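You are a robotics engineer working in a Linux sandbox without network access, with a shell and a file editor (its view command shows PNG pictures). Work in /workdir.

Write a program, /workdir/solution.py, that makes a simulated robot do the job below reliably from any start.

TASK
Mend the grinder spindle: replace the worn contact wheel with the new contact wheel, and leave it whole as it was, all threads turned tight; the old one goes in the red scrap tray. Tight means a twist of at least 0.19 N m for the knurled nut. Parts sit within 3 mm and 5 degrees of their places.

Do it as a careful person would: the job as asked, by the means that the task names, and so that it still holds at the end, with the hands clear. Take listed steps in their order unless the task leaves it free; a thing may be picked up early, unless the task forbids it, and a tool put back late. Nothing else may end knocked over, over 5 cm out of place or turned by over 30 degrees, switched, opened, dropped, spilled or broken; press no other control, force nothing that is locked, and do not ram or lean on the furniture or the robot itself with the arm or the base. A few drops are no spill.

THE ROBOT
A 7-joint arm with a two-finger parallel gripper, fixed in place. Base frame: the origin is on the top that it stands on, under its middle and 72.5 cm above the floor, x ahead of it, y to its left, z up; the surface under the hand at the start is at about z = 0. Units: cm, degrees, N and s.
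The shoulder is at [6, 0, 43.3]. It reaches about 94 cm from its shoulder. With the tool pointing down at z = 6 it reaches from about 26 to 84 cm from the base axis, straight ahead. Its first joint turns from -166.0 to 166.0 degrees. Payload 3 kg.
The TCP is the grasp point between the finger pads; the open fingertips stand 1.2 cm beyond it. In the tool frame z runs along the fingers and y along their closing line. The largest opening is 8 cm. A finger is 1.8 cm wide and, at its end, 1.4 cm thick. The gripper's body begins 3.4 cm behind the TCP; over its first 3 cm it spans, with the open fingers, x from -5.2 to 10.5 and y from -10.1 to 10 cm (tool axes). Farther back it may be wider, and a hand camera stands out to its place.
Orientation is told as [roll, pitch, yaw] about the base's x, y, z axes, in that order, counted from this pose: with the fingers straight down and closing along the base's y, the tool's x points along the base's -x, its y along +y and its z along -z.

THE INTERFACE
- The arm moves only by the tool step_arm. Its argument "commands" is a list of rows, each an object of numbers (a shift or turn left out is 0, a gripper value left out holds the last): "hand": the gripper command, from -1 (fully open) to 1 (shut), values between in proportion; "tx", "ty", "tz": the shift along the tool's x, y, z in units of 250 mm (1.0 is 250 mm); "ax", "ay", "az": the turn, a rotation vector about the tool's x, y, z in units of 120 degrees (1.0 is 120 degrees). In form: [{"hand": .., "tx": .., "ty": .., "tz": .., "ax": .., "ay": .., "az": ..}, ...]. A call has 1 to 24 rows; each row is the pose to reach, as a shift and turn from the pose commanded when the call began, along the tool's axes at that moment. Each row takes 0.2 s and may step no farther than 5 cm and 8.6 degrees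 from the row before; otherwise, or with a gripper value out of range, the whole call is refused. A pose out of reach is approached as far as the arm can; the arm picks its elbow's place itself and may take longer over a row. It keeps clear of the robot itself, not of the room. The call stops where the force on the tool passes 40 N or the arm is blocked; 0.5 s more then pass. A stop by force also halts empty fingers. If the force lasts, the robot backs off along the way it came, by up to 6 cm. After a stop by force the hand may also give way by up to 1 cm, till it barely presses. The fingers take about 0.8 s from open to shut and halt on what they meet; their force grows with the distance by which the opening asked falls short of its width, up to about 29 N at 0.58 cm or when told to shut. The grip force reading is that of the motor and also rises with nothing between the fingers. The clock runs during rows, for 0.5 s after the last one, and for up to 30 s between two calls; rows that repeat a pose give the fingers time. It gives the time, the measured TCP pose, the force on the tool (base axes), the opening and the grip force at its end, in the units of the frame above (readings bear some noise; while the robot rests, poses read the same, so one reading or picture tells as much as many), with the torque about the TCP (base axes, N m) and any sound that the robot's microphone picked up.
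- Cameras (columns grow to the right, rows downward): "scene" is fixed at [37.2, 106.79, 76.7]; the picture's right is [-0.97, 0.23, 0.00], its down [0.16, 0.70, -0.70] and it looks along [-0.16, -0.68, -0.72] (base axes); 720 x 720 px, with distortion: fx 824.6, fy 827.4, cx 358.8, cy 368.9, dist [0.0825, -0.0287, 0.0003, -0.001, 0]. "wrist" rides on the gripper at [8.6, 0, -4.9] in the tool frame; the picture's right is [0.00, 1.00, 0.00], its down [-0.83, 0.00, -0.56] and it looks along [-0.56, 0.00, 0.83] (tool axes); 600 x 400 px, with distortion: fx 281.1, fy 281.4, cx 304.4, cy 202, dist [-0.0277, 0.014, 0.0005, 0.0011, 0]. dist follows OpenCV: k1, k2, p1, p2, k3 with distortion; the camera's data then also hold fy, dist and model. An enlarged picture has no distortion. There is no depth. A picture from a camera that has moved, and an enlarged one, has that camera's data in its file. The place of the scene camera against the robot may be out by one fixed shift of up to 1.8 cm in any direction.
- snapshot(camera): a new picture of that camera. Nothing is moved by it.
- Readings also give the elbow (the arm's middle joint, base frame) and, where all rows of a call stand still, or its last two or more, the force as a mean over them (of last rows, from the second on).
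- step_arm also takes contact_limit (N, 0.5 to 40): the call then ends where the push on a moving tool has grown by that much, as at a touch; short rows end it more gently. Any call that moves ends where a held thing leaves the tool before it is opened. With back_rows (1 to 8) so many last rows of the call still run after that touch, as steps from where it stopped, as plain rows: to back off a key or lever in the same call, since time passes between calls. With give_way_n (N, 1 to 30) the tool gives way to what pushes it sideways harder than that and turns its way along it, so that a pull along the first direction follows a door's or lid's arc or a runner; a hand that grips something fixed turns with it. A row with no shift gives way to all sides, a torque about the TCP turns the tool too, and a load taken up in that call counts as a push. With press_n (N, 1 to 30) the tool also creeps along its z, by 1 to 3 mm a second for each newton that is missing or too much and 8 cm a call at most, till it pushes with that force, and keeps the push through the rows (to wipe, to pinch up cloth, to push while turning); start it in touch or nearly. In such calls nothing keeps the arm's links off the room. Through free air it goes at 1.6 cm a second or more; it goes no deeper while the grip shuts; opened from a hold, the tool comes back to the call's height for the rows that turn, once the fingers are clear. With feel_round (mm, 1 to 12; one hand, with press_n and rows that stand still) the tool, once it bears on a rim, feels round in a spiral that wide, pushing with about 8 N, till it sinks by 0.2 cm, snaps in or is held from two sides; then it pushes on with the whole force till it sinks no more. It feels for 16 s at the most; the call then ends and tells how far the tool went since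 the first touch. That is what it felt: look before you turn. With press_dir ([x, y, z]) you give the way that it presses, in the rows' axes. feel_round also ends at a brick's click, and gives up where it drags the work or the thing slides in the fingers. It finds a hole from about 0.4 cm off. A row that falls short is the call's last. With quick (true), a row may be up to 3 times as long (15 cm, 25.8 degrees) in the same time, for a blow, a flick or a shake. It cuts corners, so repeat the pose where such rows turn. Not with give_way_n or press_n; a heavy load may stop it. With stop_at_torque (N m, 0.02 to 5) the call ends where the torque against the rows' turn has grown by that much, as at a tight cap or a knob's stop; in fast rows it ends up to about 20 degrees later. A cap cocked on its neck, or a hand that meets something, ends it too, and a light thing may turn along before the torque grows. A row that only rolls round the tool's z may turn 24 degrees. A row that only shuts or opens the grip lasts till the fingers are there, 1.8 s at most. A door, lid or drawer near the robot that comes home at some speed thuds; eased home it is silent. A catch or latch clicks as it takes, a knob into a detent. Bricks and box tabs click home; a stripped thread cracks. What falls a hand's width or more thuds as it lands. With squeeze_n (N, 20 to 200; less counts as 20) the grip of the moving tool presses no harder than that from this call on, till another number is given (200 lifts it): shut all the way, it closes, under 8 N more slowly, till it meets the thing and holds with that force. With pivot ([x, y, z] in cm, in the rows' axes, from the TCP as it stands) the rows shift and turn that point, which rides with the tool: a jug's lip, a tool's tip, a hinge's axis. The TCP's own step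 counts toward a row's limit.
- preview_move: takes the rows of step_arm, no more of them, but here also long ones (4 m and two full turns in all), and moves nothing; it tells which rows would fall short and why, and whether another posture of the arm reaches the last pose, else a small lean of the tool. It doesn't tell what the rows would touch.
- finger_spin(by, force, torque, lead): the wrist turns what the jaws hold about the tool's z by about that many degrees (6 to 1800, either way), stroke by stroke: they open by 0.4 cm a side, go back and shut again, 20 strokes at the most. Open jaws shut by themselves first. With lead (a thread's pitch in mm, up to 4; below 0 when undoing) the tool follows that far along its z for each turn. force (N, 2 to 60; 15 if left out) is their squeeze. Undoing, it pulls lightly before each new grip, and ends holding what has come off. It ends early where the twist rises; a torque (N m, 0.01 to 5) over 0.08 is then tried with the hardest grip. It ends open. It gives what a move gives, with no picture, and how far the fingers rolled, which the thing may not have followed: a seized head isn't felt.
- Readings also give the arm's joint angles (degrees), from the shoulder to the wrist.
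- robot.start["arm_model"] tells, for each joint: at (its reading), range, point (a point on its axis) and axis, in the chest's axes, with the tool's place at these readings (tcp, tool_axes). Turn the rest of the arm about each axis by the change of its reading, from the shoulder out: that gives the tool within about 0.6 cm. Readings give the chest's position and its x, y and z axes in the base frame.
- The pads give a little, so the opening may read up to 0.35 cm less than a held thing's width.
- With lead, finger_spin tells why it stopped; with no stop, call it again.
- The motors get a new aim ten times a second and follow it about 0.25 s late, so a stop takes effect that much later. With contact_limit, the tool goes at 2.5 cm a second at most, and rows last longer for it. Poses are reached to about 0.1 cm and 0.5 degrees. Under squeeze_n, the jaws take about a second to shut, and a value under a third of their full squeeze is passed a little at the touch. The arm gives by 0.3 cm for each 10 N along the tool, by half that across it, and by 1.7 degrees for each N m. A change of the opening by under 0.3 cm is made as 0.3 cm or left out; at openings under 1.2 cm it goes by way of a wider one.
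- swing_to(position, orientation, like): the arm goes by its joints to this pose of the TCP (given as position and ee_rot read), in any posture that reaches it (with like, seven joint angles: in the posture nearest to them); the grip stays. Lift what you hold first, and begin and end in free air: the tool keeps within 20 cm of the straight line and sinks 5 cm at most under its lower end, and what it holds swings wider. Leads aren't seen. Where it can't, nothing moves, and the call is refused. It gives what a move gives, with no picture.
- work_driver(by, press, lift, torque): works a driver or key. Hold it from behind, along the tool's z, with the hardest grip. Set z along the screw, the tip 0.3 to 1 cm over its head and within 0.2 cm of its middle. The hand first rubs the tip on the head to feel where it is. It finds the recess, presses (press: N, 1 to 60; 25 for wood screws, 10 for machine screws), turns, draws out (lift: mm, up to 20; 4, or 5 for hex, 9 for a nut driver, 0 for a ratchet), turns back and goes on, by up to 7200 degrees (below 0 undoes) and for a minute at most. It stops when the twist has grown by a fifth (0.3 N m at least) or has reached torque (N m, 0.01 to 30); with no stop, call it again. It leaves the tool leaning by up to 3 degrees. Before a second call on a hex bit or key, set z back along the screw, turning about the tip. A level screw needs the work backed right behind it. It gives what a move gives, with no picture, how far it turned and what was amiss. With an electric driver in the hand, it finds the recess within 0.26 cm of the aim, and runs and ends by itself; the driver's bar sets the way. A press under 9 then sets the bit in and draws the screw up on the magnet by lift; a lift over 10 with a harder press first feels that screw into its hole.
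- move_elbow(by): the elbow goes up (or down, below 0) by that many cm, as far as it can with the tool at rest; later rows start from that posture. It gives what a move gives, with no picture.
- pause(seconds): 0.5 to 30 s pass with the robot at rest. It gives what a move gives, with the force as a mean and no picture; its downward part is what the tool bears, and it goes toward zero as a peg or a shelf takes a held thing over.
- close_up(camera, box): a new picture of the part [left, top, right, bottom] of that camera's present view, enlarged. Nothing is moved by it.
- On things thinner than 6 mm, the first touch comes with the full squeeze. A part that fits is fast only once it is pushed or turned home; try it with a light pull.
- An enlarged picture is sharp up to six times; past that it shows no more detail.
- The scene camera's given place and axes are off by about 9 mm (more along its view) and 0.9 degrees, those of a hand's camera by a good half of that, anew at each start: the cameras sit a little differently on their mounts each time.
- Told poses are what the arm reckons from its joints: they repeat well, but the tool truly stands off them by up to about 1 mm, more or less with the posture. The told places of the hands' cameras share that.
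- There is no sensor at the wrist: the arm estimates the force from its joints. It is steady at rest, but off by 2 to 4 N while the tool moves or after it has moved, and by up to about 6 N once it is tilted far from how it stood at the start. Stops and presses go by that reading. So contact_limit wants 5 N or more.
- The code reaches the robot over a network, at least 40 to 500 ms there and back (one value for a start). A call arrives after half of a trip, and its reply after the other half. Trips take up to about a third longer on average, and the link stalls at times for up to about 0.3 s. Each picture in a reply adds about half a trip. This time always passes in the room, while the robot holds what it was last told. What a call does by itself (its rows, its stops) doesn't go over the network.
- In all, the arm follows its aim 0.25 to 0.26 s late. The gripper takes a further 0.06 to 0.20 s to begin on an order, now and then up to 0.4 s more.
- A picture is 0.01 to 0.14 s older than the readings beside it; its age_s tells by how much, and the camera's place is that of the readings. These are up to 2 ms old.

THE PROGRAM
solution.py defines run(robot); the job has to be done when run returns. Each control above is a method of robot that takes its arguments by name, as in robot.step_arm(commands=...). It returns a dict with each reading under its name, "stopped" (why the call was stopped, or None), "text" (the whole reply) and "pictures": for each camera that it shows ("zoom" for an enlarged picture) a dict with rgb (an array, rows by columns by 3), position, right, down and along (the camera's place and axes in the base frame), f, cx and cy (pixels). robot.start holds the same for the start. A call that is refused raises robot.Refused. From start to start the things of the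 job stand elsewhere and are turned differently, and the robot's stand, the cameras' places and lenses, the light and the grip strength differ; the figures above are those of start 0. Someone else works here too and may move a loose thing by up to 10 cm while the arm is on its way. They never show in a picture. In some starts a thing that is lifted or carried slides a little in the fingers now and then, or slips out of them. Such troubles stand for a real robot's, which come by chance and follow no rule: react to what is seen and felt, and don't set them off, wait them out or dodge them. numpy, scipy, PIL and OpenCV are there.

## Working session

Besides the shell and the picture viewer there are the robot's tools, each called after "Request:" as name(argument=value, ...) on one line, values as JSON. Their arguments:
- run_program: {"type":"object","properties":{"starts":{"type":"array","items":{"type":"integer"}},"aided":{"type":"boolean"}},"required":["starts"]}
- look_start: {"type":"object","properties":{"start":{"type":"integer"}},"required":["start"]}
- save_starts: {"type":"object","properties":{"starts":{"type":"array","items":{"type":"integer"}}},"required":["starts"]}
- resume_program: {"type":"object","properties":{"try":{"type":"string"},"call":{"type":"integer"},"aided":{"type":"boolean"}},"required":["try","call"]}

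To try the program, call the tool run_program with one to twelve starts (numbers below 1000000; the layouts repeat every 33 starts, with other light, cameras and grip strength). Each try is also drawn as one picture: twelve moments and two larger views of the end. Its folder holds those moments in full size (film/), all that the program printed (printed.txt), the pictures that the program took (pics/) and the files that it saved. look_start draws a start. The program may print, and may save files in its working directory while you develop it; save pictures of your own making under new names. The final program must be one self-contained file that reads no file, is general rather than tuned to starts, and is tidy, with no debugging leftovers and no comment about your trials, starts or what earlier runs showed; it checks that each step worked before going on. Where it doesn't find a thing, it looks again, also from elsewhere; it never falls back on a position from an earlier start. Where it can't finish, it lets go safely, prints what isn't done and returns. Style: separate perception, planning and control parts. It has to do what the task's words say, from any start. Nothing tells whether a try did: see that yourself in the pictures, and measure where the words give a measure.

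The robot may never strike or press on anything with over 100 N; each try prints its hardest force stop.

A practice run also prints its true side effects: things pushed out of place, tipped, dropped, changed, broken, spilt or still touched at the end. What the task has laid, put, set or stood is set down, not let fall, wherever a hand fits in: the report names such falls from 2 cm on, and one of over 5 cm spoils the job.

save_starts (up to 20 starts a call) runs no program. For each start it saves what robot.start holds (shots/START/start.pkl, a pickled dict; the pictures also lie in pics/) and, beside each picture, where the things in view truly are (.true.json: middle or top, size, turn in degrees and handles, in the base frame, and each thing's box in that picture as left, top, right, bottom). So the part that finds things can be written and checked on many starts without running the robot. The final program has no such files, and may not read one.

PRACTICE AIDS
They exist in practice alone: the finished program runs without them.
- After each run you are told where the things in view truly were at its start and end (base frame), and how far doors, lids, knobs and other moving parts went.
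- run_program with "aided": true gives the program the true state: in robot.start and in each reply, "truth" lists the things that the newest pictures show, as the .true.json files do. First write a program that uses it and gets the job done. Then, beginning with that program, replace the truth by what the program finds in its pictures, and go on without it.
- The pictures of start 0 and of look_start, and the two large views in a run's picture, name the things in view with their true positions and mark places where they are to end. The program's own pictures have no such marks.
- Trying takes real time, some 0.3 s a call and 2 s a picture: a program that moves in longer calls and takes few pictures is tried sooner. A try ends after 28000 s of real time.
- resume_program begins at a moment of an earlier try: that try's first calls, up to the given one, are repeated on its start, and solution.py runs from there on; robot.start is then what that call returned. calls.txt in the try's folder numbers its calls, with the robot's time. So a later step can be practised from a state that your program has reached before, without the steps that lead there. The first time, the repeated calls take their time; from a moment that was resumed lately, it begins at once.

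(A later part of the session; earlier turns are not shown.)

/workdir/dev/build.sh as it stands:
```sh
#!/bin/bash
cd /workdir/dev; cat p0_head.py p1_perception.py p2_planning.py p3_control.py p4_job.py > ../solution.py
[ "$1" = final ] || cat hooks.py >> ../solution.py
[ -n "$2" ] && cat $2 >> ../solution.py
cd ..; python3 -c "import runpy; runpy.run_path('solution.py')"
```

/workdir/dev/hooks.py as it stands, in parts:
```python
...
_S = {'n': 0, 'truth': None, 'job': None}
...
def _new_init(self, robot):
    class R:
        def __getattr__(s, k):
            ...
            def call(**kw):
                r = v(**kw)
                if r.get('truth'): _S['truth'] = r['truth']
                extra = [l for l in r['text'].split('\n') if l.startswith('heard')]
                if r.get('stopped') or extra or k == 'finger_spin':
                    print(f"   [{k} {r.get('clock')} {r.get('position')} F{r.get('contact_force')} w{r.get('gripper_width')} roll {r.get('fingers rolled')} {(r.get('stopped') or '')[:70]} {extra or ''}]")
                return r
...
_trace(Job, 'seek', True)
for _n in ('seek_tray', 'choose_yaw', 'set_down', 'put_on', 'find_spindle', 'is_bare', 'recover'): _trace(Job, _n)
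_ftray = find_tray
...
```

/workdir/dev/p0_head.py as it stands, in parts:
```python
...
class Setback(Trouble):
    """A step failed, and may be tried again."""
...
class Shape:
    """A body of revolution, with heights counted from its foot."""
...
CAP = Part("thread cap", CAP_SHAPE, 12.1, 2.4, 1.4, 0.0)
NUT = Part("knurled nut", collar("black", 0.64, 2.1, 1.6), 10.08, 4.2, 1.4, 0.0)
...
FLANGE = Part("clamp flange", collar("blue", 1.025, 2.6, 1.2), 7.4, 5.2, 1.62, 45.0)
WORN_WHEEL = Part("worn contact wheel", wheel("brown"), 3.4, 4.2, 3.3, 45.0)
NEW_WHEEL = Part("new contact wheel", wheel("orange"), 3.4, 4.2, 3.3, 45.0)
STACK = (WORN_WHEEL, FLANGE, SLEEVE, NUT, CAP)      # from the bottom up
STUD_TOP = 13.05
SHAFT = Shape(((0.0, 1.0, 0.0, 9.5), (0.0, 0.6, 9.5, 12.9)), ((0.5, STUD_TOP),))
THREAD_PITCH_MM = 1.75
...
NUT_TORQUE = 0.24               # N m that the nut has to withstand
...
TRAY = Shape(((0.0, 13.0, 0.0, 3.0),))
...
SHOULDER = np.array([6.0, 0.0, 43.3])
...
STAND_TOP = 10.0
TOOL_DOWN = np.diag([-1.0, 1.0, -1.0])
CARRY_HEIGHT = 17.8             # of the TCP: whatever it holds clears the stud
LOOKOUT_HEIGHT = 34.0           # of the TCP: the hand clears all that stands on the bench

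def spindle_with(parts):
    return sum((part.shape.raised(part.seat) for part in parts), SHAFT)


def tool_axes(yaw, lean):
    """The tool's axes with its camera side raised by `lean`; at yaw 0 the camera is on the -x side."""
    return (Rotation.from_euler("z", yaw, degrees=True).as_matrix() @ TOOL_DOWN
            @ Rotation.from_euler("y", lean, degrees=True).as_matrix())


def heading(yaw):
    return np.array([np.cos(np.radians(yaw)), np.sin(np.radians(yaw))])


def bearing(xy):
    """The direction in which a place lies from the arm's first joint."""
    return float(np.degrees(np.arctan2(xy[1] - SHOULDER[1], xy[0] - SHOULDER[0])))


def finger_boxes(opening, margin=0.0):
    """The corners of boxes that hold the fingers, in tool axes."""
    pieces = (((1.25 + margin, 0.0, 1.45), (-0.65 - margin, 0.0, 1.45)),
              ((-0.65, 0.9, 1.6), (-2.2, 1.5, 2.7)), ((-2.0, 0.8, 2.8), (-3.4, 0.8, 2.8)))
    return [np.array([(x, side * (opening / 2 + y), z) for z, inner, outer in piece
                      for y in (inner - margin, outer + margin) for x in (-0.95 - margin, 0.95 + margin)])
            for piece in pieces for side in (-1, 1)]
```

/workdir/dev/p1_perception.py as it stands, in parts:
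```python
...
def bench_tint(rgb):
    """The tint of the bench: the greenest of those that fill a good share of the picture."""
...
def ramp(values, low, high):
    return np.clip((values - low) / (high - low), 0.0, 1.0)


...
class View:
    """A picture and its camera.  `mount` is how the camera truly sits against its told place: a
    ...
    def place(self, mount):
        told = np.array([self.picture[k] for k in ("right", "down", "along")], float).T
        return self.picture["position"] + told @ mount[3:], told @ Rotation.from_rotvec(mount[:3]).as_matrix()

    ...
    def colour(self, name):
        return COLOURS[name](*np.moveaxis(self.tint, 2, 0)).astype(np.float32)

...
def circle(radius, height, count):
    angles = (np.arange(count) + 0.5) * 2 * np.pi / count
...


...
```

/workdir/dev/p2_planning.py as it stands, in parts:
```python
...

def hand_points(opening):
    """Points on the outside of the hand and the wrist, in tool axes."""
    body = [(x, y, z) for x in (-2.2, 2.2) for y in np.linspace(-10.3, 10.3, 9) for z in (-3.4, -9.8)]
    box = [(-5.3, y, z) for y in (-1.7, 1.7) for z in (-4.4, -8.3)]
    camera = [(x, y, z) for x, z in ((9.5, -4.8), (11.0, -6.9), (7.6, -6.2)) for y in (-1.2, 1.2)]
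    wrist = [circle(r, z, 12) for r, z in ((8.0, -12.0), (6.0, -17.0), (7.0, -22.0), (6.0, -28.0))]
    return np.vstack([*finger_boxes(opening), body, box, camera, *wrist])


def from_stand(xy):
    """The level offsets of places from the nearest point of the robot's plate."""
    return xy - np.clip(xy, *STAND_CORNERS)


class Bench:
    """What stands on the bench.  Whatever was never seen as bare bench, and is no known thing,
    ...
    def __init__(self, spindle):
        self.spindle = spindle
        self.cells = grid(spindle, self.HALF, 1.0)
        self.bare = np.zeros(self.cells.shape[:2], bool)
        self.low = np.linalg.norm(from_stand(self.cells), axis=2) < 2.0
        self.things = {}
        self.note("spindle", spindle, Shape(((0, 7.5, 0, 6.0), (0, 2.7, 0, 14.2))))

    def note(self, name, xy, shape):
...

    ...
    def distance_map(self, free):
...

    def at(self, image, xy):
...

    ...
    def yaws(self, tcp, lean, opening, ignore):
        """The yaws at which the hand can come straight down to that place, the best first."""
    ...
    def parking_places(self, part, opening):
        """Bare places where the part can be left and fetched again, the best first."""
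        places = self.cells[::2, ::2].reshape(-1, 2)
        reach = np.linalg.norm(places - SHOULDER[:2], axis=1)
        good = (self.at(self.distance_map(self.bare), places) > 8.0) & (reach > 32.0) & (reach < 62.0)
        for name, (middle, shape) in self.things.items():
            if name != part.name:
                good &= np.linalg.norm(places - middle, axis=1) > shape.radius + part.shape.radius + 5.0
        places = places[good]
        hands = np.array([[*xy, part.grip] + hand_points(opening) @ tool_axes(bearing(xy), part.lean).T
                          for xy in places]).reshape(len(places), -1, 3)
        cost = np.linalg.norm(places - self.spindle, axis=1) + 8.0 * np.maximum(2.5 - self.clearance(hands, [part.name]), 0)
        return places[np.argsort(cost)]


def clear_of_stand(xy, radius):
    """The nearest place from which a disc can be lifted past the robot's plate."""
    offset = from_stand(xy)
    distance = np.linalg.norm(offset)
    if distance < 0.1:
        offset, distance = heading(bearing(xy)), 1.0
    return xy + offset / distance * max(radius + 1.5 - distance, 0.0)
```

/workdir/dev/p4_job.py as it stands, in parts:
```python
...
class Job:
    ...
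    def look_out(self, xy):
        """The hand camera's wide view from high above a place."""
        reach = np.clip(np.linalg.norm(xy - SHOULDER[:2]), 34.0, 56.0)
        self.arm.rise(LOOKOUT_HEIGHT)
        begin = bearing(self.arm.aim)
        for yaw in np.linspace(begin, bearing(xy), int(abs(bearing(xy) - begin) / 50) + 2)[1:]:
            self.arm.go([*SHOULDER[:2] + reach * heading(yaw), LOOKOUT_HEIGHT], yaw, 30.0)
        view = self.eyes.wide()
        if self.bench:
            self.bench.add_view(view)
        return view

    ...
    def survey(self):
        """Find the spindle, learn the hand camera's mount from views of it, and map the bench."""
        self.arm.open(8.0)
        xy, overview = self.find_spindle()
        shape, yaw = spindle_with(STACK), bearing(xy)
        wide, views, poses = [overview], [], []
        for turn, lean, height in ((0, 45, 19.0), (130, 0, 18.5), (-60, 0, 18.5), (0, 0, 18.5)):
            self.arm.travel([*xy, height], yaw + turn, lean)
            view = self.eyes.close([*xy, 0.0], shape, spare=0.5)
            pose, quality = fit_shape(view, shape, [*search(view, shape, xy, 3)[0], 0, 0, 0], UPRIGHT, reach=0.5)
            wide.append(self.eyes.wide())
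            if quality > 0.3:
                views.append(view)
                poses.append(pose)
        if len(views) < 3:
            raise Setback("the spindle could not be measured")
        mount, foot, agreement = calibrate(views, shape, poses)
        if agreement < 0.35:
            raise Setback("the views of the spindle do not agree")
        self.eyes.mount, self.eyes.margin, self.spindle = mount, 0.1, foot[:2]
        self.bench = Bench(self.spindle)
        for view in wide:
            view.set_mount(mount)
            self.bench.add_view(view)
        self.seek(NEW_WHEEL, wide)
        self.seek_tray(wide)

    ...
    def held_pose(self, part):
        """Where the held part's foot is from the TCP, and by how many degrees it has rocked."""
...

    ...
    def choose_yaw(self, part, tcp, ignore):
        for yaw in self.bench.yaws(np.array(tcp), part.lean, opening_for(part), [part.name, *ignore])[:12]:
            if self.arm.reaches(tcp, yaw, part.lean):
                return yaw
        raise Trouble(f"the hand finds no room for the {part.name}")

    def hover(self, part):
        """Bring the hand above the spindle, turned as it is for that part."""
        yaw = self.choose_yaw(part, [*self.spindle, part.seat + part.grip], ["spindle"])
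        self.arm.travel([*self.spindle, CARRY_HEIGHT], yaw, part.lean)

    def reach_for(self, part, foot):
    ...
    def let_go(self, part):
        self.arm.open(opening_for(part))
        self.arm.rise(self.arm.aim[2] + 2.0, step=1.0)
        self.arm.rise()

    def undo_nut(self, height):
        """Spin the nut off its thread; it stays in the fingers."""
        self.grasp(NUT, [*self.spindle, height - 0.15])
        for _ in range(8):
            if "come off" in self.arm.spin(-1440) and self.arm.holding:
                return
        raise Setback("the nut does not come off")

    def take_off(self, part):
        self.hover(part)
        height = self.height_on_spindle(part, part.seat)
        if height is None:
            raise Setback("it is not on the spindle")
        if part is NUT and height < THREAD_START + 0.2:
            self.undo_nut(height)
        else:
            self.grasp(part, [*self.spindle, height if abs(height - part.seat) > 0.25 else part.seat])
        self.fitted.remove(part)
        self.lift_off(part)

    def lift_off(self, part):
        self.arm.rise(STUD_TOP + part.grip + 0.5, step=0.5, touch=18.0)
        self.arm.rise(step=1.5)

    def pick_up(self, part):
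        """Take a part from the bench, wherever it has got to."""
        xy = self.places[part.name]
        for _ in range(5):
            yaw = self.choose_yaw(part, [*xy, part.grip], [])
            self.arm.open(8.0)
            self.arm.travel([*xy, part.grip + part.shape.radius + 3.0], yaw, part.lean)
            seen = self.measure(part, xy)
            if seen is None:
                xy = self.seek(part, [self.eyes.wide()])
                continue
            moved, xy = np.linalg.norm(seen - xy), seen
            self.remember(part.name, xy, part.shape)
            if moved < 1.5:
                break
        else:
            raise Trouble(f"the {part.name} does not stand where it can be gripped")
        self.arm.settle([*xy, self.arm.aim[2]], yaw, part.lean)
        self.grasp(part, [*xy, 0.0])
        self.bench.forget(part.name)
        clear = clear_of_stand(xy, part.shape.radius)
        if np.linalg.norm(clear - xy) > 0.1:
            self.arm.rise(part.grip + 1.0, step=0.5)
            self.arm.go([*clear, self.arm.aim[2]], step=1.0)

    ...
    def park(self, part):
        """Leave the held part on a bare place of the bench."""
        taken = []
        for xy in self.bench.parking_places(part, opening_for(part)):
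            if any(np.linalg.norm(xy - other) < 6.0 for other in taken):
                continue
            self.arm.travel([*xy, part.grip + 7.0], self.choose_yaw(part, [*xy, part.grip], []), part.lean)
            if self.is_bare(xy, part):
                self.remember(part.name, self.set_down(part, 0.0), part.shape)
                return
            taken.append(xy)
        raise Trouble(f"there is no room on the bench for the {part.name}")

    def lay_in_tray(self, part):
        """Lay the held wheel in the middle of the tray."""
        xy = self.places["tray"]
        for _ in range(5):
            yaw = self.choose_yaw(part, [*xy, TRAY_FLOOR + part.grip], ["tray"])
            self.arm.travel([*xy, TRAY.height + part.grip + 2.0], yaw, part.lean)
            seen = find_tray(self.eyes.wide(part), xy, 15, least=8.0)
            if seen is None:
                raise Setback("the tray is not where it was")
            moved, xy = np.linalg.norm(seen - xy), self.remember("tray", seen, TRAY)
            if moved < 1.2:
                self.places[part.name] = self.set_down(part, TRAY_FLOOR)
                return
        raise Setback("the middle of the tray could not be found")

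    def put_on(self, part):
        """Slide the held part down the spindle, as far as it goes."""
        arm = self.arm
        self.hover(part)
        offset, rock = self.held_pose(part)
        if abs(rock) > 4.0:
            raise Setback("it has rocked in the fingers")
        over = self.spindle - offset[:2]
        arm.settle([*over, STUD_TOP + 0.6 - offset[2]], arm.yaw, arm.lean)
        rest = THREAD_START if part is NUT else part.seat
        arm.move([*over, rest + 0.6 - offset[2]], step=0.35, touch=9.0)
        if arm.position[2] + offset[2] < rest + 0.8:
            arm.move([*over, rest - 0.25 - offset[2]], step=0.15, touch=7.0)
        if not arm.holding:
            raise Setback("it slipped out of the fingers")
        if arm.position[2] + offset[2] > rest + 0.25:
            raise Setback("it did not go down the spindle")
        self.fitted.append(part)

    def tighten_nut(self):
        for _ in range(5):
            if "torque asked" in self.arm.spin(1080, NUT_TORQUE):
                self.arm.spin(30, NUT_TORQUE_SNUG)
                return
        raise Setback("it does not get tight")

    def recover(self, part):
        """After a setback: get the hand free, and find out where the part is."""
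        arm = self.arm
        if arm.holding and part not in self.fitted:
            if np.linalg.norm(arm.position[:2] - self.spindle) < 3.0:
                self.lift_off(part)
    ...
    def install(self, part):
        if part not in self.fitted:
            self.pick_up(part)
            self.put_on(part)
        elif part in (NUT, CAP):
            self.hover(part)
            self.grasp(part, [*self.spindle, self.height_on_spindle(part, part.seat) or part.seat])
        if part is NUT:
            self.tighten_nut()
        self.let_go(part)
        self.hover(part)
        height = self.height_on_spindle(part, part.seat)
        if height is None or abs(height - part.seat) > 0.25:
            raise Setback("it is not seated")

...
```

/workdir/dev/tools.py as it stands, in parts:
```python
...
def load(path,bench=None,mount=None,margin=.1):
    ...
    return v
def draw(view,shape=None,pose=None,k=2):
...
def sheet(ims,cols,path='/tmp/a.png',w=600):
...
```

```bash
cd /workdir && cat > dev/p3_control.py <<'EOF'


# ======================================================================================
# Control
# ======================================================================================

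class Arm:
    """Moves the tool through poses: x, y, z, yaw and lean.  The yaw is not wrapped, so that the
    wrist is always wound back the way it came."""
    ROWS_PER_CALL = 24

    def __init__(self, robot):
        self.robot = robot
        self.reading = robot.start
        self.gripped = None         # the opening at which the fingers shut on something
        self.anchor()

    @property
    def position(self):
        return np.array(self.reading["position"], float)

    @property
    def axes(self):
        return Rotation.from_euler("xyz", self.reading["ee_rot"], degrees=True).as_matrix() @ TOOL_DOWN

    @property
    def opening(self):
        return self.reading["gripper_width"]

    @property
    def holding(self):
        return self.gripped is not None and self.gripped > 0.5 and abs(self.opening - self.gripped) < 0.3

    @property
    def pose(self):
        return np.array([*self.aim, self.yaw, self.lean])

    def told(self, words):
        return words in self.reading["text"]

    def anchor(self):
        """Take the measured pose for the commanded one."""
        self.aim, self.aim_axes = self.position, self.axes
        x, y, z = self.aim_axes.T
        wound = bearing(self.aim) - self.reading["joint angles"][6]
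        self.yaw = wound + (np.degrees(np.arctan2(-y[0], y[1])) - wound + 180.0) % 360.0 - 180.0
        self.lean = float(np.degrees(np.arctan2(x[2], -z[2])))

    def rows(self, way):
        rows = []
        for *point, yaw, lean in way:
            shift = self.aim_axes.T @ (point - self.aim) / 25.0
            turn = Rotation.from_matrix(self.aim_axes.T @ tool_axes(yaw, lean)).as_rotvec(degrees=True) / 120.0
            rows.append(dict(zip(("tx", "ty", "tz", "ax", "ay", "az"), map(float, (*shift, *turn)))))
        return rows

    def follow(self, way, step=3.5, turn=7.5, touch=None):
        """Move through poses, by `step` cm and `turn` degrees a row at most.  With `touch` (N) the move
        ends at a push that strong.  Tells whether it went all the way."""
        way = np.vstack([self.pose, way])
        changes = np.diff(way, axis=0)
        efforts = np.maximum(np.linalg.norm(changes[:, :3], axis=1) / step, np.linalg.norm(changes[:, 3:], axis=1) / turn)
        progress = np.r_[0.0, np.cumsum(efforts + 1e-6)]
        count = int(np.ceil(progress[-1]))
        shares = np.ones(count) if touch or count == 1 else np.r_[0.5, np.ones(count - 1), 0.5, 0.2]
        marks = progress[-1] * np.cumsum(shares) / shares.sum()
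        poses = np.array([np.interp(marks, progress, column) for column in way.T]).T
        guard = {"contact_limit": touch} if touch else {}
        for rows in np.array_split(poses, -(-len(poses) // self.ROWS_PER_CALL)):
            self.reading = self.robot.step_arm(commands=self.rows(rows), **guard)
            if self.told("left the tool"):
                self.gripped = 0.0
            line = rows[-1, :3] - self.aim
            if self.told("row's line") and line.any():
                self.aim = self.aim + line * (line @ (self.position - self.aim)) / (line @ line)
                return False
            if self.reading["stopped"] or self.told("out of reach") or np.linalg.norm(self.position - rows[-1, :3]) > 1.5:
                self.anchor()
                return False
            self.aim, (self.yaw, self.lean) = rows[-1, :3], rows[-1, 3:]
            self.aim_axes = tool_axes(self.yaw, self.lean)
        return True

    def move(self, point, **how):
        """A straight move that keeps the tool's turn."""
        return self.follow([*point, self.yaw, self.lean], **how)

    def complete(self, way, **how):
        """A move that has to go all the way, and must not lose what is held."""
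        held = self.holding
        arrived = self.follow(way, **how)
        if held and not self.holding:
            raise Setback("it slipped out of the fingers")
        if not arrived:
            raise Setback(f"the arm did not get there ({self.reading['stopped'] or 'out of reach'})")

    def go(self, point, **how):
        self.complete([*point, self.yaw, self.lean], **how)

    def rise(self, height, **how):
        if self.aim[2] < height - 0.1:
            self.go([*self.aim[:2], height], **how)

    def settle(self, pose):
        """Go to a pose in free air, and take out what the arm is off by."""
        pose = np.asarray(pose, float)
        for _ in range(3):
            if not np.allclose(self.pose, pose, atol=0.005):
                self.complete(pose, step=1.5)
            turned = Rotation.from_matrix(self.axes.T @ tool_axes(*pose[3:])).magnitude()
            if np.linalg.norm(self.position - pose[:3]) < 0.06 and turned < np.radians(0.4):
                return
            self.anchor()
        self.complete(pose, step=1.5)

    def way_over(self, pose):
        """The way up to travelling height, across, and down to a pose."""
        pose = np.asarray(pose, float)
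        if np.linalg.norm(self.aim[:2] - pose[:2]) < 1.5 and np.abs(self.pose[3:] - pose[3:]).sum() < 4.0:
            return pose[None]
        top = np.linspace(self.pose, pose, 5)
        top[:, 2] = max(TRAVEL_HEIGHT, self.aim[2], pose[2])
        return np.vstack([top, pose])

    def travel(self, pose):
        """Take the empty hand to a pose."""
        way = self.way_over(pose)
        for leg in (way[:1], way[1:-1], way[-1:]):
            if len(leg) and not np.allclose(leg[-1], self.pose, atol=0.1):
                self.complete(leg)
        self.settle(pose)

    def reaches(self, pose):
        return self.robot.preview_move(commands=self.rows(self.way_over(pose)))["text"].startswith("every row")

    def open(self, opening):
        if self.gripped is not None or abs(self.opening - opening) > 0.3:
            self.reading = self.robot.step_arm(commands=[{"hand": 1.0 - opening / 4.0}])
        self.gripped = None

    def close(self):
        self.reading = self.robot.step_arm(commands=[{"hand": 1.0}])
        self.gripped = self.opening

    def spin(self, degrees, torque=None):
        """Turn what is between the fingers along the nut's thread."""
        limit = {"torque": torque} if torque else {}
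        self.reading = self.robot.finger_spin(by=degrees, lead=float(np.sign(degrees) * THREAD_PITCH_MM), **limit)
        self.gripped = self.opening if self.reading["grip_force"] > 3.0 else None
        self.anchor()
EOF
python3 - <<'EOF'
def sub(path, a, b, n=1):
    s=open(path).read(); assert s.count(a)>=1, (path, a); open(path,'w').write(s.replace(a,b) if n==0 else s.replace(a,b,n))
h='dev/p0_head.py'
sub(h,"CARRY_HEIGHT = 17.8             # of the TCP: whatever it holds clears the stud","TRAVEL_HEIGHT = 17.8            # of the TCP: the empty hand clears the spindle")
sub(h,"SHAFT = Shape(","SPINDLE_BASE = Shape(((0.0, 7.8, 0.0, 1.4), (0.0, 3.6, 0.0, 3.4)))\nSHAFT = Shape(")
p='dev/p2_planning.py'
s=open(p).read()
a=s.index("def hand_points"); b=s.index("def from_stand")
s=s[:a]+'''def box_points(low, high, step=1.4):
    """Points on the faces of a box."""
    ticks = [np.linspace(a, b, int(np.ceil((b - a) / step)) + 1) for a, b in zip(low, high)]
    points = np.stack(np.meshgrid(*ticks), axis=-1).reshape(-1, 3)
    return points[((points == low) | (points == high)).any(axis=1)]


HAND_BODY = np.vstack([
    box_points((-2.2, -10.3, -9.8), (2.2, 10.3, -3.4)), box_points((-5.3, -1.7, -8.3), (-2.2, 1.7, -4.4)),
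    [(x, y, z) for x, z in ((9.5, -4.8), (11.0, -6.9), (7.6, -6.2), (6.0, -7.5), (4.0, -8.0)) for y in (-1.2, 0, 1.2)],
    *(circle(r, z, 24) for r, z in ((8.0, -12.0), (6.0, -17.0), (7.0, -22.0), (6.0, -28.0)))])


def hand_points(opening):
    """Points on the outside of the fingers, the hand and the wrist, in tool axes."""
    return np.vstack([*finger_boxes(opening), HAND_BODY])


'''+s[b:]
s=s.replace('''        self.note("spindle", spindle, Shape(((0, 7.5, 0, 6.0), (0, 2.7, 0, 14.2))))
''','''        self.note_stack(STACK)

    def note_stack(self, parts):
        self.note("spindle", self.spindle, SPINDLE_BASE + spindle_with(parts))
''')
s=s.replace("good = (self.at(self.distance_map(self.bare), places) > 8.0) & (reach > 32.0) & (reach < 62.0)","good = (self.at(self.distance_map(self.bare), places) > 6.0) & (reach > 36.0) & (reach < 64.0)")
s=s.replace('''        places = places[good]
''','''        places = places[good]
        places = places[np.argsort(np.linalg.norm(places - self.spindle, axis=1))[:150]]
''')
s=s.replace('''

def clear_of_stand(''','''
    def low_way(self, begin, end, part, ignore=()):
        """Poses along the straight way between two, with the held part no higher than it has to be:
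        the less far it can fall, the better."""
        change = np.abs(np.subtract(end, begin))
        length = np.hypot(*change[:2])
        way = np.linspace(begin, end, int(max(length / 0.4, change[3:].max() / 3.0)) + 2)
        hand = hand_points(part.width)
        underside = np.vstack([circle(r, -part.grip, 40) for r in np.linspace(0.1, part.shape.radius, 7)])
        for pose in way:
            points = np.vstack([underside, hand @ tool_axes(*pose[3:]).T])
            xy = pose[:2] + points[:, :2]
            tops = np.where(np.linalg.norm(from_stand(xy), axis=1) < 0.5, STAND_TOP, LITTLE_THINGS_TOP)
            for name, (middle, shape) in self.things.items():
                if name not in ignore:
                    distance = np.linalg.norm(xy - middle, axis=1)
                    for _, radius, _, top in shape.rings:
                        tops = np.maximum(tops, top * (distance < radius + 0.8))
            pose[2] = (tops - points[:, 2]).max() + HEADROOM
        steps = np.arange(len(way)) * max(length / len(way), 0.2)
        way[:, 2] = (way[:, 2] - 3.0 * np.abs(steps[:, None] - steps)).max(axis=1)
        return way


def clear_of_stand(''')
open(p,'w').write(s)
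sub(h,"LOOKOUT_HEIGHT =","HEADROOM = 1.0                  # between a carried part and what it passes over\nLITTLE_THINGS_TOP = 1.7         # a carried part keeps above this anywhere on the bench\nLOOKOUT_HEIGHT =")
j='dev/p4_job.py'
sub(j,"            self.arm.go([*SHOULDER[:2] + reach * heading(yaw), LOOKOUT_HEIGHT], yaw, 30.0)","            self.arm.follow([*SHOULDER[:2] + reach * heading(yaw), LOOKOUT_HEIGHT, yaw, 30.0])")
sub(j,"34.0, 56.0)","38.0, 56.0)")
sub(j,"self.arm.travel([*xy, height], yaw + turn, lean)","self.arm.travel([*xy, height, yaw + turn, lean])")
sub(j,"self.arm.reaches(tcp, yaw, part.lean)","self.arm.reaches([*tcp, yaw, part.lean])")
sub(j,'''    def hover(self, part):
        """Bring the hand above the spindle, turned as it is for that part."""
        yaw = self.choose_yaw(part, [*self.spindle, part.seat + part.grip], ["spindle"])
        self.arm.travel([*self.spindle, CARRY_HEIGHT], yaw, part.lean)
''','''    def spindle_yaw(self, part):
        return self.choose_yaw(part, [*self.spindle, part.seat + part.grip], ["spindle"])

    def hover(self, part):
        """Bring the empty hand above the spindle, turned as it is for that part."""
        self.arm.travel([*self.spindle, TRAVEL_HEIGHT, self.spindle_yaw(part), part.lean])

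    def carry(self, part, xy, yaw):
        """Take the held part to just above a place."""
        self.bench.note_stack(self.fitted)
        way = self.bench.low_way(self.arm.pose, [*xy, 0.0, yaw, part.lean], part)
        self.arm.rise(way[0, 2], step=1.0)
        self.arm.complete(way, step=1.2, turn=5.0)
        self.arm.settle(way[-1])
''')
sub(j,'''        self.arm.rise(self.arm.aim[2] + 2.0, step=1.0)
        self.arm.rise()''','''        self.arm.rise(self.arm.aim[2] + 2.0, step=1.0)
        self.arm.rise(TRAVEL_HEIGHT)''')
sub(j,'''            if "come off" in self.arm.spin(-1440) and self.arm.holding:''','''            self.arm.spin(-1440)
            if self.arm.told("come off") and self.arm.holding:''')
sub(j,'''        self.arm.rise(STUD_TOP + part.grip + 0.5, step=0.5, touch=18.0)
        self.arm.rise(step=1.5)
''','''        self.arm.rise(STUD_TOP + part.grip + HEADROOM, step=0.5, touch=18.0)
''')
sub(j,"self.arm.travel([*xy, part.grip + part.shape.radius + 3.0], yaw, part.lean)","self.arm.travel([*xy, part.grip + part.shape.radius + 3.0, yaw, part.lean])")
sub(j,"self.arm.settle([*xy, self.arm.aim[2]], yaw, part.lean)","self.arm.settle([*xy, self.arm.aim[2], yaw, part.lean])")
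sub(j,"self.arm.travel([*xy, part.grip + 7.0], self.choose_yaw(part, [*xy, part.grip], []), part.lean)","self.carry(part, xy, self.choose_yaw(part, [*xy, part.grip], []))")
sub(j,"self.arm.travel([*xy, TRAY.height + part.grip + 2.0], yaw, part.lean)","self.carry(part, xy, yaw)")
sub(j,'''        self.hover(part)
        offset, rock = self.held_pose(part)''','''        self.carry(part, self.spindle, self.spindle_yaw(part))
        offset, rock = self.held_pose(part)''')
sub(j,"arm.settle([*over, STUD_TOP + 0.6 - offset[2]], arm.yaw, arm.lean)","arm.settle([*over, STUD_TOP + 0.6 - offset[2], arm.yaw, arm.lean])")
sub(j,'''        self.fitted.append(part)

    def tighten_nut(self):
        for _ in range(5):
            if "torque asked" in self.arm.spin(1080, NUT_TORQUE):
''','''        self.fitted.append(part)

    def press_cap(self):
        """Push the held cap till it snaps home."""
        arm = self.arm
        for _ in range(3):
            if arm.told("snap") or not arm.move(arm.aim - [0, 0, 0.3], step=0.1, touch=22.0):
                return

    def tighten_nut(self):
        for _ in range(5):
            self.arm.spin(1080, NUT_TORQUE)
            if self.arm.told("torque asked"):
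''')
sub(j,'''            self.tighten_nut()
''','''            self.tighten_nut()
        if part is CAP:
            self.press_cap()
''')
k='dev/hooks.py'
sub(k,"                r = v(**kw)\n","                r = v(**kw); _S['calls'] = _S.get('calls', 0) + 1\n")
sub(k,"if r.get('stopped') or extra or k == 'finger_spin':","if k == 'step_arm': extra += [l[:150] for l in r['text'].split('\\n') if l.startswith('out of reach')]\n                if (r.get('stopped') and 'as much as was ask' not in r['stopped']) or extra or k == 'finger_spin' and r.get('stopped'):")
sub(k,"'choose_yaw', ","")
open(k,'a').write('''_att = Job.attempt
def _new_att(self, step, part):
    b = self.bench; tag = f"{step.__name__}_{part.name.split()[-1] if 'wheel' not in part.name else part.name.split()[0]}"
    _pk.dump(dict(spindle=self.spindle, places=self.places, fitted=[p.name for p in self.fitted], mount=self.eyes.mount, tint=self.eyes.bench, bare=b.bare, low=b.low,
                  things={n: v[0] for n, v in b.things.items()}), open(f'state_{tag}.st', 'wb'))
    print(f"--- {tag} at call {_S.get('calls', 0)}")
    return _att(self, step, part)
Job.attempt = _new_att
def restore(robot, path):
    d = _pk.load(open(path, 'rb')); parts = {p.name: p for p in (*STACK, NEW_WHEEL)}
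    robot.start['pictures'] = robot.snapshot(camera='wrist')['pictures']
    r = robot.pause(seconds=0.5); robot.start.update({k: v for k, v in r.items() if k != 'pictures'})
    job = Job(robot); job.spindle, job.places, job.fitted = d['spindle'], d['places'], [parts[n] for n in d['fitted']]
    job.eyes.mount, job.eyes.bench, job.eyes.margin = d['mount'], d['tint'], 0.1
    job.bench = Bench(job.spindle); job.bench.bare, job.bench.low = d['bare'], d['low']
    for n, xy in d['things'].items():
        if n != 'spindle': job.bench.note(n, xy, TRAY if n == 'tray' else parts[n].shape)
    job.bench.note_stack(job.fitted)
    return job
''')
EOF
dev/build.sh && cat > /tmp/t.py <<'EOF'
exec(open('/workdir/dev/tools.py').read())
import time
b=Bench(np.array([40.,0.]))
for part,stack,to,yaw in ((CAP,STACK[:4],(40,16),22),(NUT,STACK[:3],(54,8),10),(FLANGE,STACK[:1],(40,-17),-25),(FLANGE,STACK[:1],(57,0),0),(WORN_WHEEL,(),(60,22),120)):
    b.note_stack(stack); t=time.time()
    w=b.low_way([40,0,15,0,part.lean],[*to,0,yaw,part.lean],part)
    print(part.name,round(time.time()-t,2)); print(np.round(np.c_[np.linalg.norm(w[:,:2]-[40,0],axis=1),w[:,2]-part.grip][::3].T,1))
EOF
python3 /tmp/t.py
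```

```text
thread cap 0.01
[[ 0.   1.2  2.3  3.5  4.7  5.9  7.   8.2  9.4 10.5 11.7 12.9 14.  15.2]
 [13.9 13.9 13.9 13.8 12.5 11.4  9.1  9.1  9.1  9.1  8.   7.9  4.5  2.7]]
knurled nut 0.01
[[ 0.   1.2  2.4  3.5  4.7  5.9  7.1  8.3  9.4 10.6 11.8 13.  14.2 15.3]
 [13.9 13.9 13.9 12.7  9.8  7.3  6.9  6.9  5.7  3.4  2.7  2.7  2.7  2.7]]
clamp flange 0.01
[[ 0.   1.2  2.4  3.6  4.7  5.9  7.1  8.3  9.5 10.7 11.9 13.  14.2 15.4 16.6]
 [13.9 13.9 13.9 13.9 13.8 11.5  8.   6.9  6.9  6.8  4.5  2.9  2.7  2.7  2.7]]
clamp flange 0.01
[[ 0.   1.2  2.4  3.6  4.7  5.9  7.1  8.3  9.5 10.7 11.9 13.  14.2 15.4 16.6]
 [13.9 13.9 13.9 13.9 11.6  8.1  6.9  6.9  6.9  4.6  2.7  2.7  2.7  2.7  2.7]]
worn contact wheel 0.01
[[ 0.   1.2  2.4  3.6  4.8  5.9  7.1  8.3  9.5 10.7 11.9 13.1 14.3 15.5 16.6 17.8 19.  20.2 21.4 22.6 23.8 25.  26.2 27.4 28.5 29.7]
 [13.9 13.9 13.9 13.9 13.9 13.9 13.9 11.6  8.   4.5  2.7  2.7  2.7  2.7  2.7  2.7  2.7  2.7  2.7  2.7  2.7  2.7  2.7  2.7  2.7  2.7]]
```

Request:
run_program(starts=[2,4], aided=true)

```text
start 2: the program crashed; ended at 384 s after 102 calls; force stops 0; side effects: spindle flange is still touched; picture: runs/019_start2/film.png
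truly, at the start (base frame, cm): new contact wheel middle [31.1, -6.3, 2.0], turned 107.0 degrees; clamp flange middle [39.7, -23.9, 8.0], turned 135.0 degrees; spacer sleeve middle [39.7, -23.9, 9.3], turned 135.0 degrees; knurled nut middle [39.7, -23.9, 10.9], turned 135.0 degrees; thread cap middle [39.7, -23.9, 13.1], turned 135.0 degrees; worn contact wheel middle [39.7, -23.9, 5.4], turned 135.0 degrees; red scrap tray top [58.8, -47.2, 0.4], turned 135.0 degrees; leaflet middle [13.0, -41.4, 13.3], turned 122.0 degrees
truly, at the end (base frame, cm): new contact wheel middle [31.1, -6.3, 2.0], turned 107.0 degrees; clamp flange middle [39.7, -23.9, 14.6], turned 135.0 degrees; spacer sleeve middle [57.8, -26.0, 0.7], turned 104.0 degrees; knurled nut middle [47.7, -5.9, 0.8], turned 7.0 degrees; thread cap middle [53.7, -17.9, 1.0], turned 150.0 degrees; worn contact wheel middle [39.7, -23.9, 5.4], turned 135.0 degrees; red scrap tray top [58.8, -47.2, 0.4], turned 135.0 degrees; leaflet middle [13.0, -41.4, 13.3], turned 122.0 degrees; red scrap tray middle [58.8, -47.2, 1.5], turned 135.0 degrees
 53.72 -17.82   4.14] w2.31 q1.00 v11
  45.3 held_pose(thread cap) -> ([-0.01  0.01 -1.57],0.01) @[ 53.72 -17.82   4.14] w2.31 q0.93 v12 TRUE [53.7, -17.9] z2.6 tilt 0
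  53.6 set_down(thread cap,0.00) -> [ 53.7  -17.77] @[ 53.71 -17.82  17.84] w4.59 q0.93 v12
--- remove_nut at call 40
  58.4 height_on_spindle(knurled nut,10.08) -> 9.96 @[ 39.71 -23.84  17.79] w4.59 q0.99 v13 TRUE [39.7, -23.9] z10.1 tilt 0
   [finger_spin 315.8 [39.81, -23.77, 13.41] F[0.6, -0.9, -3.3] w4.03 roll -720.0 it has come off its thread and is still held ]
 330.2 is_bare([47.73 -5.81],knurled nut) -> True @[47.73 -5.7   4.17] w4.03 q0.99 v14
 330.2 held_pose(knurled nut) -> ([-0.03 -0.03 -1.86],0.22) @[47.73 -5.7   4.17] w4.03 q1.00 v15 TRUE [47.7, -5.8] z2.4 tilt 0
 338.8 set_down(knurled nut,0.00) -> [47.61 -5.83] @[47.69 -5.75 17.81] w6.44 q1.00 v15
--- remove_sleeve at call 71
 343.4 height_on_spindle(spacer sleeve,8.60) -> 8.53 @[ 39.75 -23.83  17.82] w6.44 q0.99 v16 TRUE [39.7, -23.9] z8.6 tilt 0
 361.5 is_bare([ 57.73 -25.81],spacer sleeve) -> True @[ 57.76 -25.89   4.12] w3.07 q0.99 v17
 361.5 held_pose(spacer sleeve) -> ([-0.04  0.02 -1.44],-0.03) @[ 57.76 -25.89   4.12] w3.07 q0.94 v18 TRUE [57.8, -26.0] z2.8 tilt 0
 369.6 set_down(spacer sleeve,0.00) -> [ 57.73 -25.85] @[ 57.82 -25.83  17.85] w5.38 q0.94 v18
--- remove_flange at call 93
 373.2 height_on_spindle(clamp flange,7.40) -> 7.34 @[ 39.73 -23.81  17.76] w5.38 q0.90 v19 TRUE [39.7, -23.9] z7.4 tilt 0
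Traceback (most recent call last):
  File "solution.py", line 1098, in run
    Job(robot).mend()
    ~~~~~~~~~~~~~~~^^
  File "solution.py", line 1090, in mend
    self.attempt(self.remove, part)
    ~~~~~~~~~~~~^^^^^^^^^^^^^^^^^^^
  File "solution.py", line 1172, in _new_att
    return _att(self, step, part)
  File "solution.py", line 1082, in attempt
    return step(part)
  File "solution.py", line 1044, in remove
    self.park(part)
    ~~~~~~~~~^^^^^^
  File "solution.py", line 965, in park
    self.carry(part, xy, self.choose_yaw(part, [*xy, part.grip], []))
                         ~~~~~~~~~~~~~~~^^^^^^^^^^^^^^^^^^^^^^^^^^^^
  File "solution.py", line 851, in choose_yaw
    raise Trouble(f"the hand finds no room for the {part.name}")
<run_path>.Trouble: the hand finds no room for the clamp flange

start 4: the program crashed; ended at 343 s after 108 calls; force stops 0; side effects: spindle flange is still touched; picture: runs/019_start4/film.png
truly, at the start (base frame, cm): new contact wheel middle [16.3, 22.4, 2.0], turned -104.0 degrees; clamp flange middle [27.4, 36.2, 8.0], turned -135.0 degrees; spacer sleeve middle [27.4, 36.2, 9.3], turned -135.0 degrees; knurled nut middle [27.4, 36.2, 10.9], turned -135.0 degrees; thread cap middle [27.4, 36.2, 13.1], turned -135.0 degrees; worn contact wheel middle [27.4, 36.2, 5.4], turned -135.0 degrees; red scrap tray top [50.7, 55.3, 0.4], turned -135.0 degrees
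truly, at the end (base frame, cm): new contact wheel middle [16.3, 22.4, 2.0], turned -104.0 degrees; clamp flange middle [27.4, 36.2, 14.6], turned -135.0 degrees; spacer sleeve middle [7.4, 36.2, 0.7], turned -107.0 degrees; knurled nut middle [11.4, 46.3, 0.8], turned 108.0 degrees; thread cap middle [21.3, 50.3, 1.0], turned -122.0 degrees; worn contact wheel middle [27.4, 36.2, 5.4], turned -135.0 degrees; red scrap tray top [50.7, 55.3, 0.4], turned -135.0 degrees; leaflet middle [53.7, 19.9, 13.3], turned -138.0 degrees; red scrap tray middle [50.7, 55.3, 1.5], turned -135.0 degrees
e([21.39 50.24],thread cap) -> True @[21.32 50.24  4.13] w2.28 q0.92 v11
  56.0 held_pose(thread cap) -> ([-0.04  0.06 -1.37],-0.03) @[21.32 50.24  4.13] w2.28 q0.93 v12 TRUE [21.3, 50.3] z2.7 tilt 0
  65.4 set_down(thread cap,0.00) -> [21.28 50.27] @[21.33 50.26 17.83] w4.58 q0.93 v12
--- remove_nut at call 45
  70.0 height_on_spindle(knurled nut,10.08) -> 10.08 @[27.41 36.25 17.76] w4.58 q0.96 v13 TRUE [27.4, 36.2] z10.1 tilt 0
   [finger_spin 264.9 [27.41, 36.19, 12.81] F[-1.1, 0.7, -4.3] w4.05 roll -720.0 it has come off its thread and is still held ]
 279.5 is_bare([11.39 46.24],knurled nut) -> True @[11.42 46.28  4.1 ] w4.05 q0.96 v14
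 279.5 held_pose(knurled nut) -> ([-0.07  0.01 -1.06],-0.93) @[11.42 46.28  4.1 ] w4.05 q0.98 v15 TRUE [11.4, 46.3] z2.9 tilt 1
 289.3 set_down(knurled nut,0.00) -> [11.37 46.29] @[11.39 46.23 17.78] w6.44 q0.98 v15
--- remove_sleeve at call 74
 295.6 height_on_spindle(spacer sleeve,8.60) -> 8.66 @[27.43 36.2  17.76] w6.44 q1.00 v16 TRUE [27.4, 36.2] z8.6 tilt 0
 315.1 is_bare([ 7.39 36.24],spacer sleeve) -> True @[ 7.4  36.21  4.13] w3.02 q1.00 v17
 315.1 held_pose(spacer sleeve) -> ([-0.07 -0.04 -1.72],0.28) @[ 7.4  36.21  4.13] w3.02 q0.98 v18 TRUE [7.4, 36.2] z2.3 tilt 0
 324.9 set_down(spacer sleeve,0.00) -> [ 7.33 36.19] @[ 7.28 36.17 17.75] w5.43 q0.98 v18
--- remove_flange at call 97
 331.1 height_on_spindle(clamp flange,7.40) -> 7.42 @[27.35 36.16 17.83] w5.43 q0.98 v19 TRUE [27.4, 36.2] z7.4 tilt 0
Traceback (most recent call last):
  File "solution.py", line 1098, in run
    Job(robot).mend()
    ~~~~~~~~~~~~~~~^^
  File "solution.py", line 1090, in mend
    self.attempt(self.remove, part)
    ~~~~~~~~~~~~^^^^^^^^^^^^^^^^^^^
  File "solution.py", line 1172, in _new_att
    return _att(self, step, part)
  File "solution.py", line 1082, in attempt
    return step(part)
  File "solution.py", line 1044, in remove
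    self.park(part)
    ~~~~~~~~~^^^^^^
  File "solution.py", line 965, in park
    self.carry(part, xy, self.choose_yaw(part, [*xy, part.grip], []))
                         ~~~~~~~~~~~~~~~^^^^^^^^^^^^^^^^^^^^^^^^^^^^
  File "solution.py", line 851, in choose_yaw
    raise Trouble(f"the hand finds no room for the {part.name}")
<run_path>.Trouble: the hand finds no room for the clamp flange
```

```bash
cd /workdir && cat >> dev/tools.py <<'EOF'
def load_bench(path):
    d=pickle.load(open(path,'rb')); parts={p.name:p for p in (*STACK,NEW_WHEEL)}
    b=Bench(d['spindle']); b.bare,b.low=d['bare'],d['low']
    for n,xy in d['things'].items():
        if n!='spindle': b.note(n,xy,TRAY if n=='tray' else parts[n].shape)
    b.note_stack([parts[n] for n in d['fitted']]); return b,d
def draw_bench(b,k=4):
    im=np.zeros(b.bare.shape+(3,),'uint8'); im[b.low]=(80,80,160); im[b.bare]=(60,160,60)
    im=cv2.resize(im,None,fx=k,fy=k,interpolation=cv2.INTER_NEAREST); px=lambda p:tuple(int(v) for v in (np.array(p)-b.cells[0,0]+.5)*k)
    for n,(xy,s) in b.things.items(): cv2.circle(im,px(xy),int(s.radius*k),(255,255,255),1)
    cv2.circle(im,px(SHOULDER[:2]),5,(255,0,0),-1); return im,px
EOF
cat > /tmp/t.py <<'EOF'
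exec(open('/workdir/dev/tools.py').read())
ims=[]
for s in (2,4):
    b,d=load_bench(f'runs/019_start{s}/state_remove_flange.st')
    pl=b.parking_places(FLANGE,7.4); im,px=draw_bench(b)
    for p in pl: cv2.circle(im,px(p),1,(255,255,0),-1)
    cv2.circle(im,px(pl[0]),4,(255,0,255),-1); ims.append(im)
    print(len(pl),pl[:3],[len(b.yaws(np.array([*p,1.62]),45,7.4,[FLANGE.name])) for p in pl[:10]])
cv2.imwrite('/tmp/a.png',np.hstack(ims)[::-1,:,::-1])
EOF
python3 /tmp/t.py; tail -7 runs/019_start2/calls.txt
```

```text
41 [[ 37.728 -39.807]
 [ 35.728 -39.807]
 [ 35.728 -41.807]] [0, 2, 3, 0, 0, 2, 0, 3, 0, 0]
28 [[43.392 34.241]
 [45.392 34.241]
 [43.392 32.241]] [0, 0, 0, 0, 1, 1, 0, 0, 0, 0]
96 373.2 s step_arm
97 373.4 s close_up
98 374.7 s step_arm
99 376.5 s step_arm
100 378.4 s step_arm
101 380.2 s step_arm
102 383.7 s step_arm
```

View /tmp/a.png

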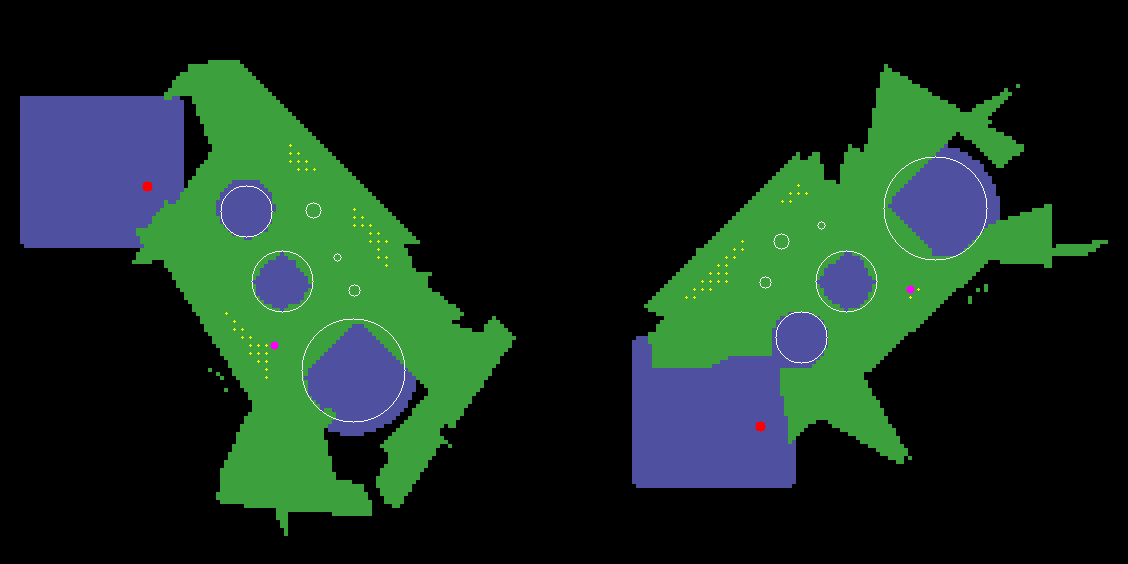

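```bash
cd /workdir && cat > /tmp/t.py <<'EOF'
exec(open('/workdir/dev/tools.py').read())
ims=[]
for r in ('017_start0','017_start1','019_start2','017_start3','019_start4'):
    for n in (1,5):
        v=load(f'runs/{r}/v{n:03d}.pkl'); t=v.tint
        pale=ramp(t[...,2],0.1,0.25)*(1-v.colour('bench'))*v.open
        ims.append(draw(v,k=1)); ims.append(np.dstack([pale*255,v.colour('bench')*150,pale*0]).astype('uint8'))
sheet(ims,4,w=330)
EOF
python3 /tmp/t.py
```

```text
(no output)
```

View /tmp/a.png

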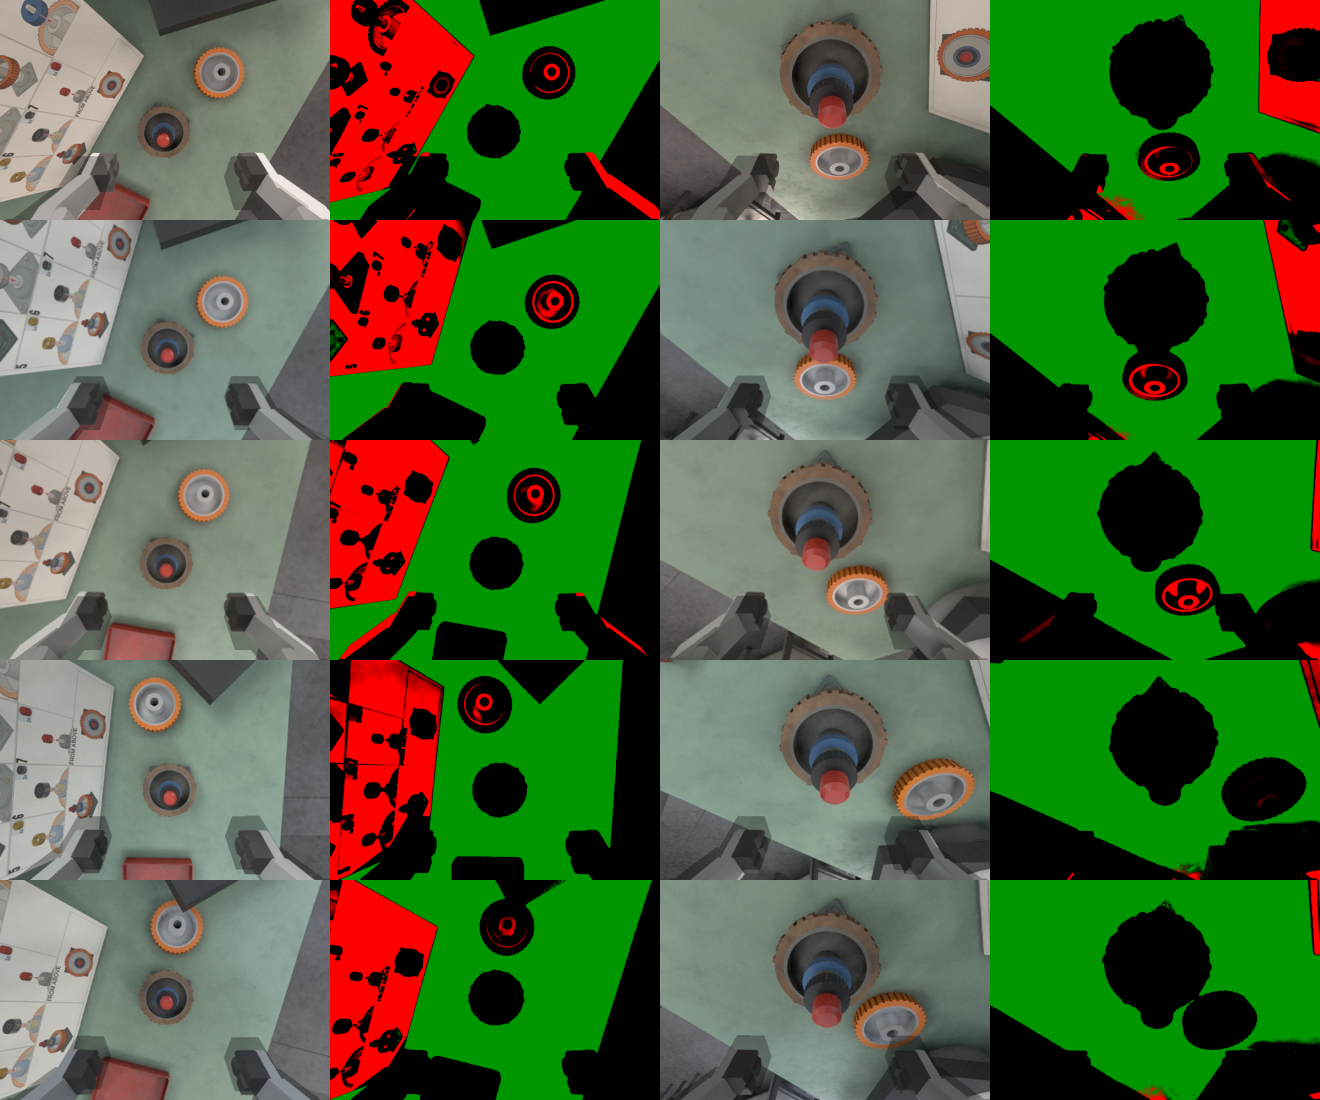

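```bash
cd /workdir && cat > /tmp/t.py <<'EOF'
exec(open('/workdir/dev/tools.py').read())
out=[]
for s in range(33):
    st=pickle.load(open(f'shots/{s}/start.pkl','rb')); pic=st['pictures']['scene']
    tr=json.load(open(glob.glob(f'shots/{s}/**/*scene*.true.json',recursive=True)[0]))
    tr=tr if isinstance(tr,list) else tr.get('things',tr)
    v=View(pic,bench_tint(pic['rgb']))
    L=[t for t in tr if t['name']=='leaflet']
    if not L: continue
    l,t,r,b=[int(x) for x in L[0]['box']]
    sub=v.tint[max(t,0):b,max(l,0):r,2]; h,w=sub.shape
    out.append((s,round(float(np.percentile(sub[h//4:3*h//4,w//4:3*w//4],60)),2),round(float(np.median(v.tint[690:,650:,2])),2),round(float(np.median(v.tint[690:,:60,2])),2)))
print(out)
EOF
python3 /tmp/t.py
```

```text
[(0, 0.58, -0.53, -0.03), (1, 0.45, -0.51, -0.04), (2, 0.45, -0.4, 0.04), (3, 0.38, -0.71, 0.02), (6, 0.45, -0.69, -0.56), (7, 0.45, 0.8, -0.7), (8, 0.37, -0.78, -0.17), (10, 0.38, -0.87, -0.27), (15, 0.4, -0.45, 0.15), (16, 0.51, -0.55, 0.03), (19, 0.49, -0.67, -0.01), (20, 0.42, -0.48, -0.04), (21, 0.73, -0.54, -0.08), (22, 0.34, -0.63, -0.41), (24, 0.41, -0.55, 0.13), (26, 0.53, -0.62, -0.02), (28, 0.44, -0.49, 0.1), (29, 0.37, 0.05, -0.46), (30, 0.57, -0.49, -0.16)]
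```

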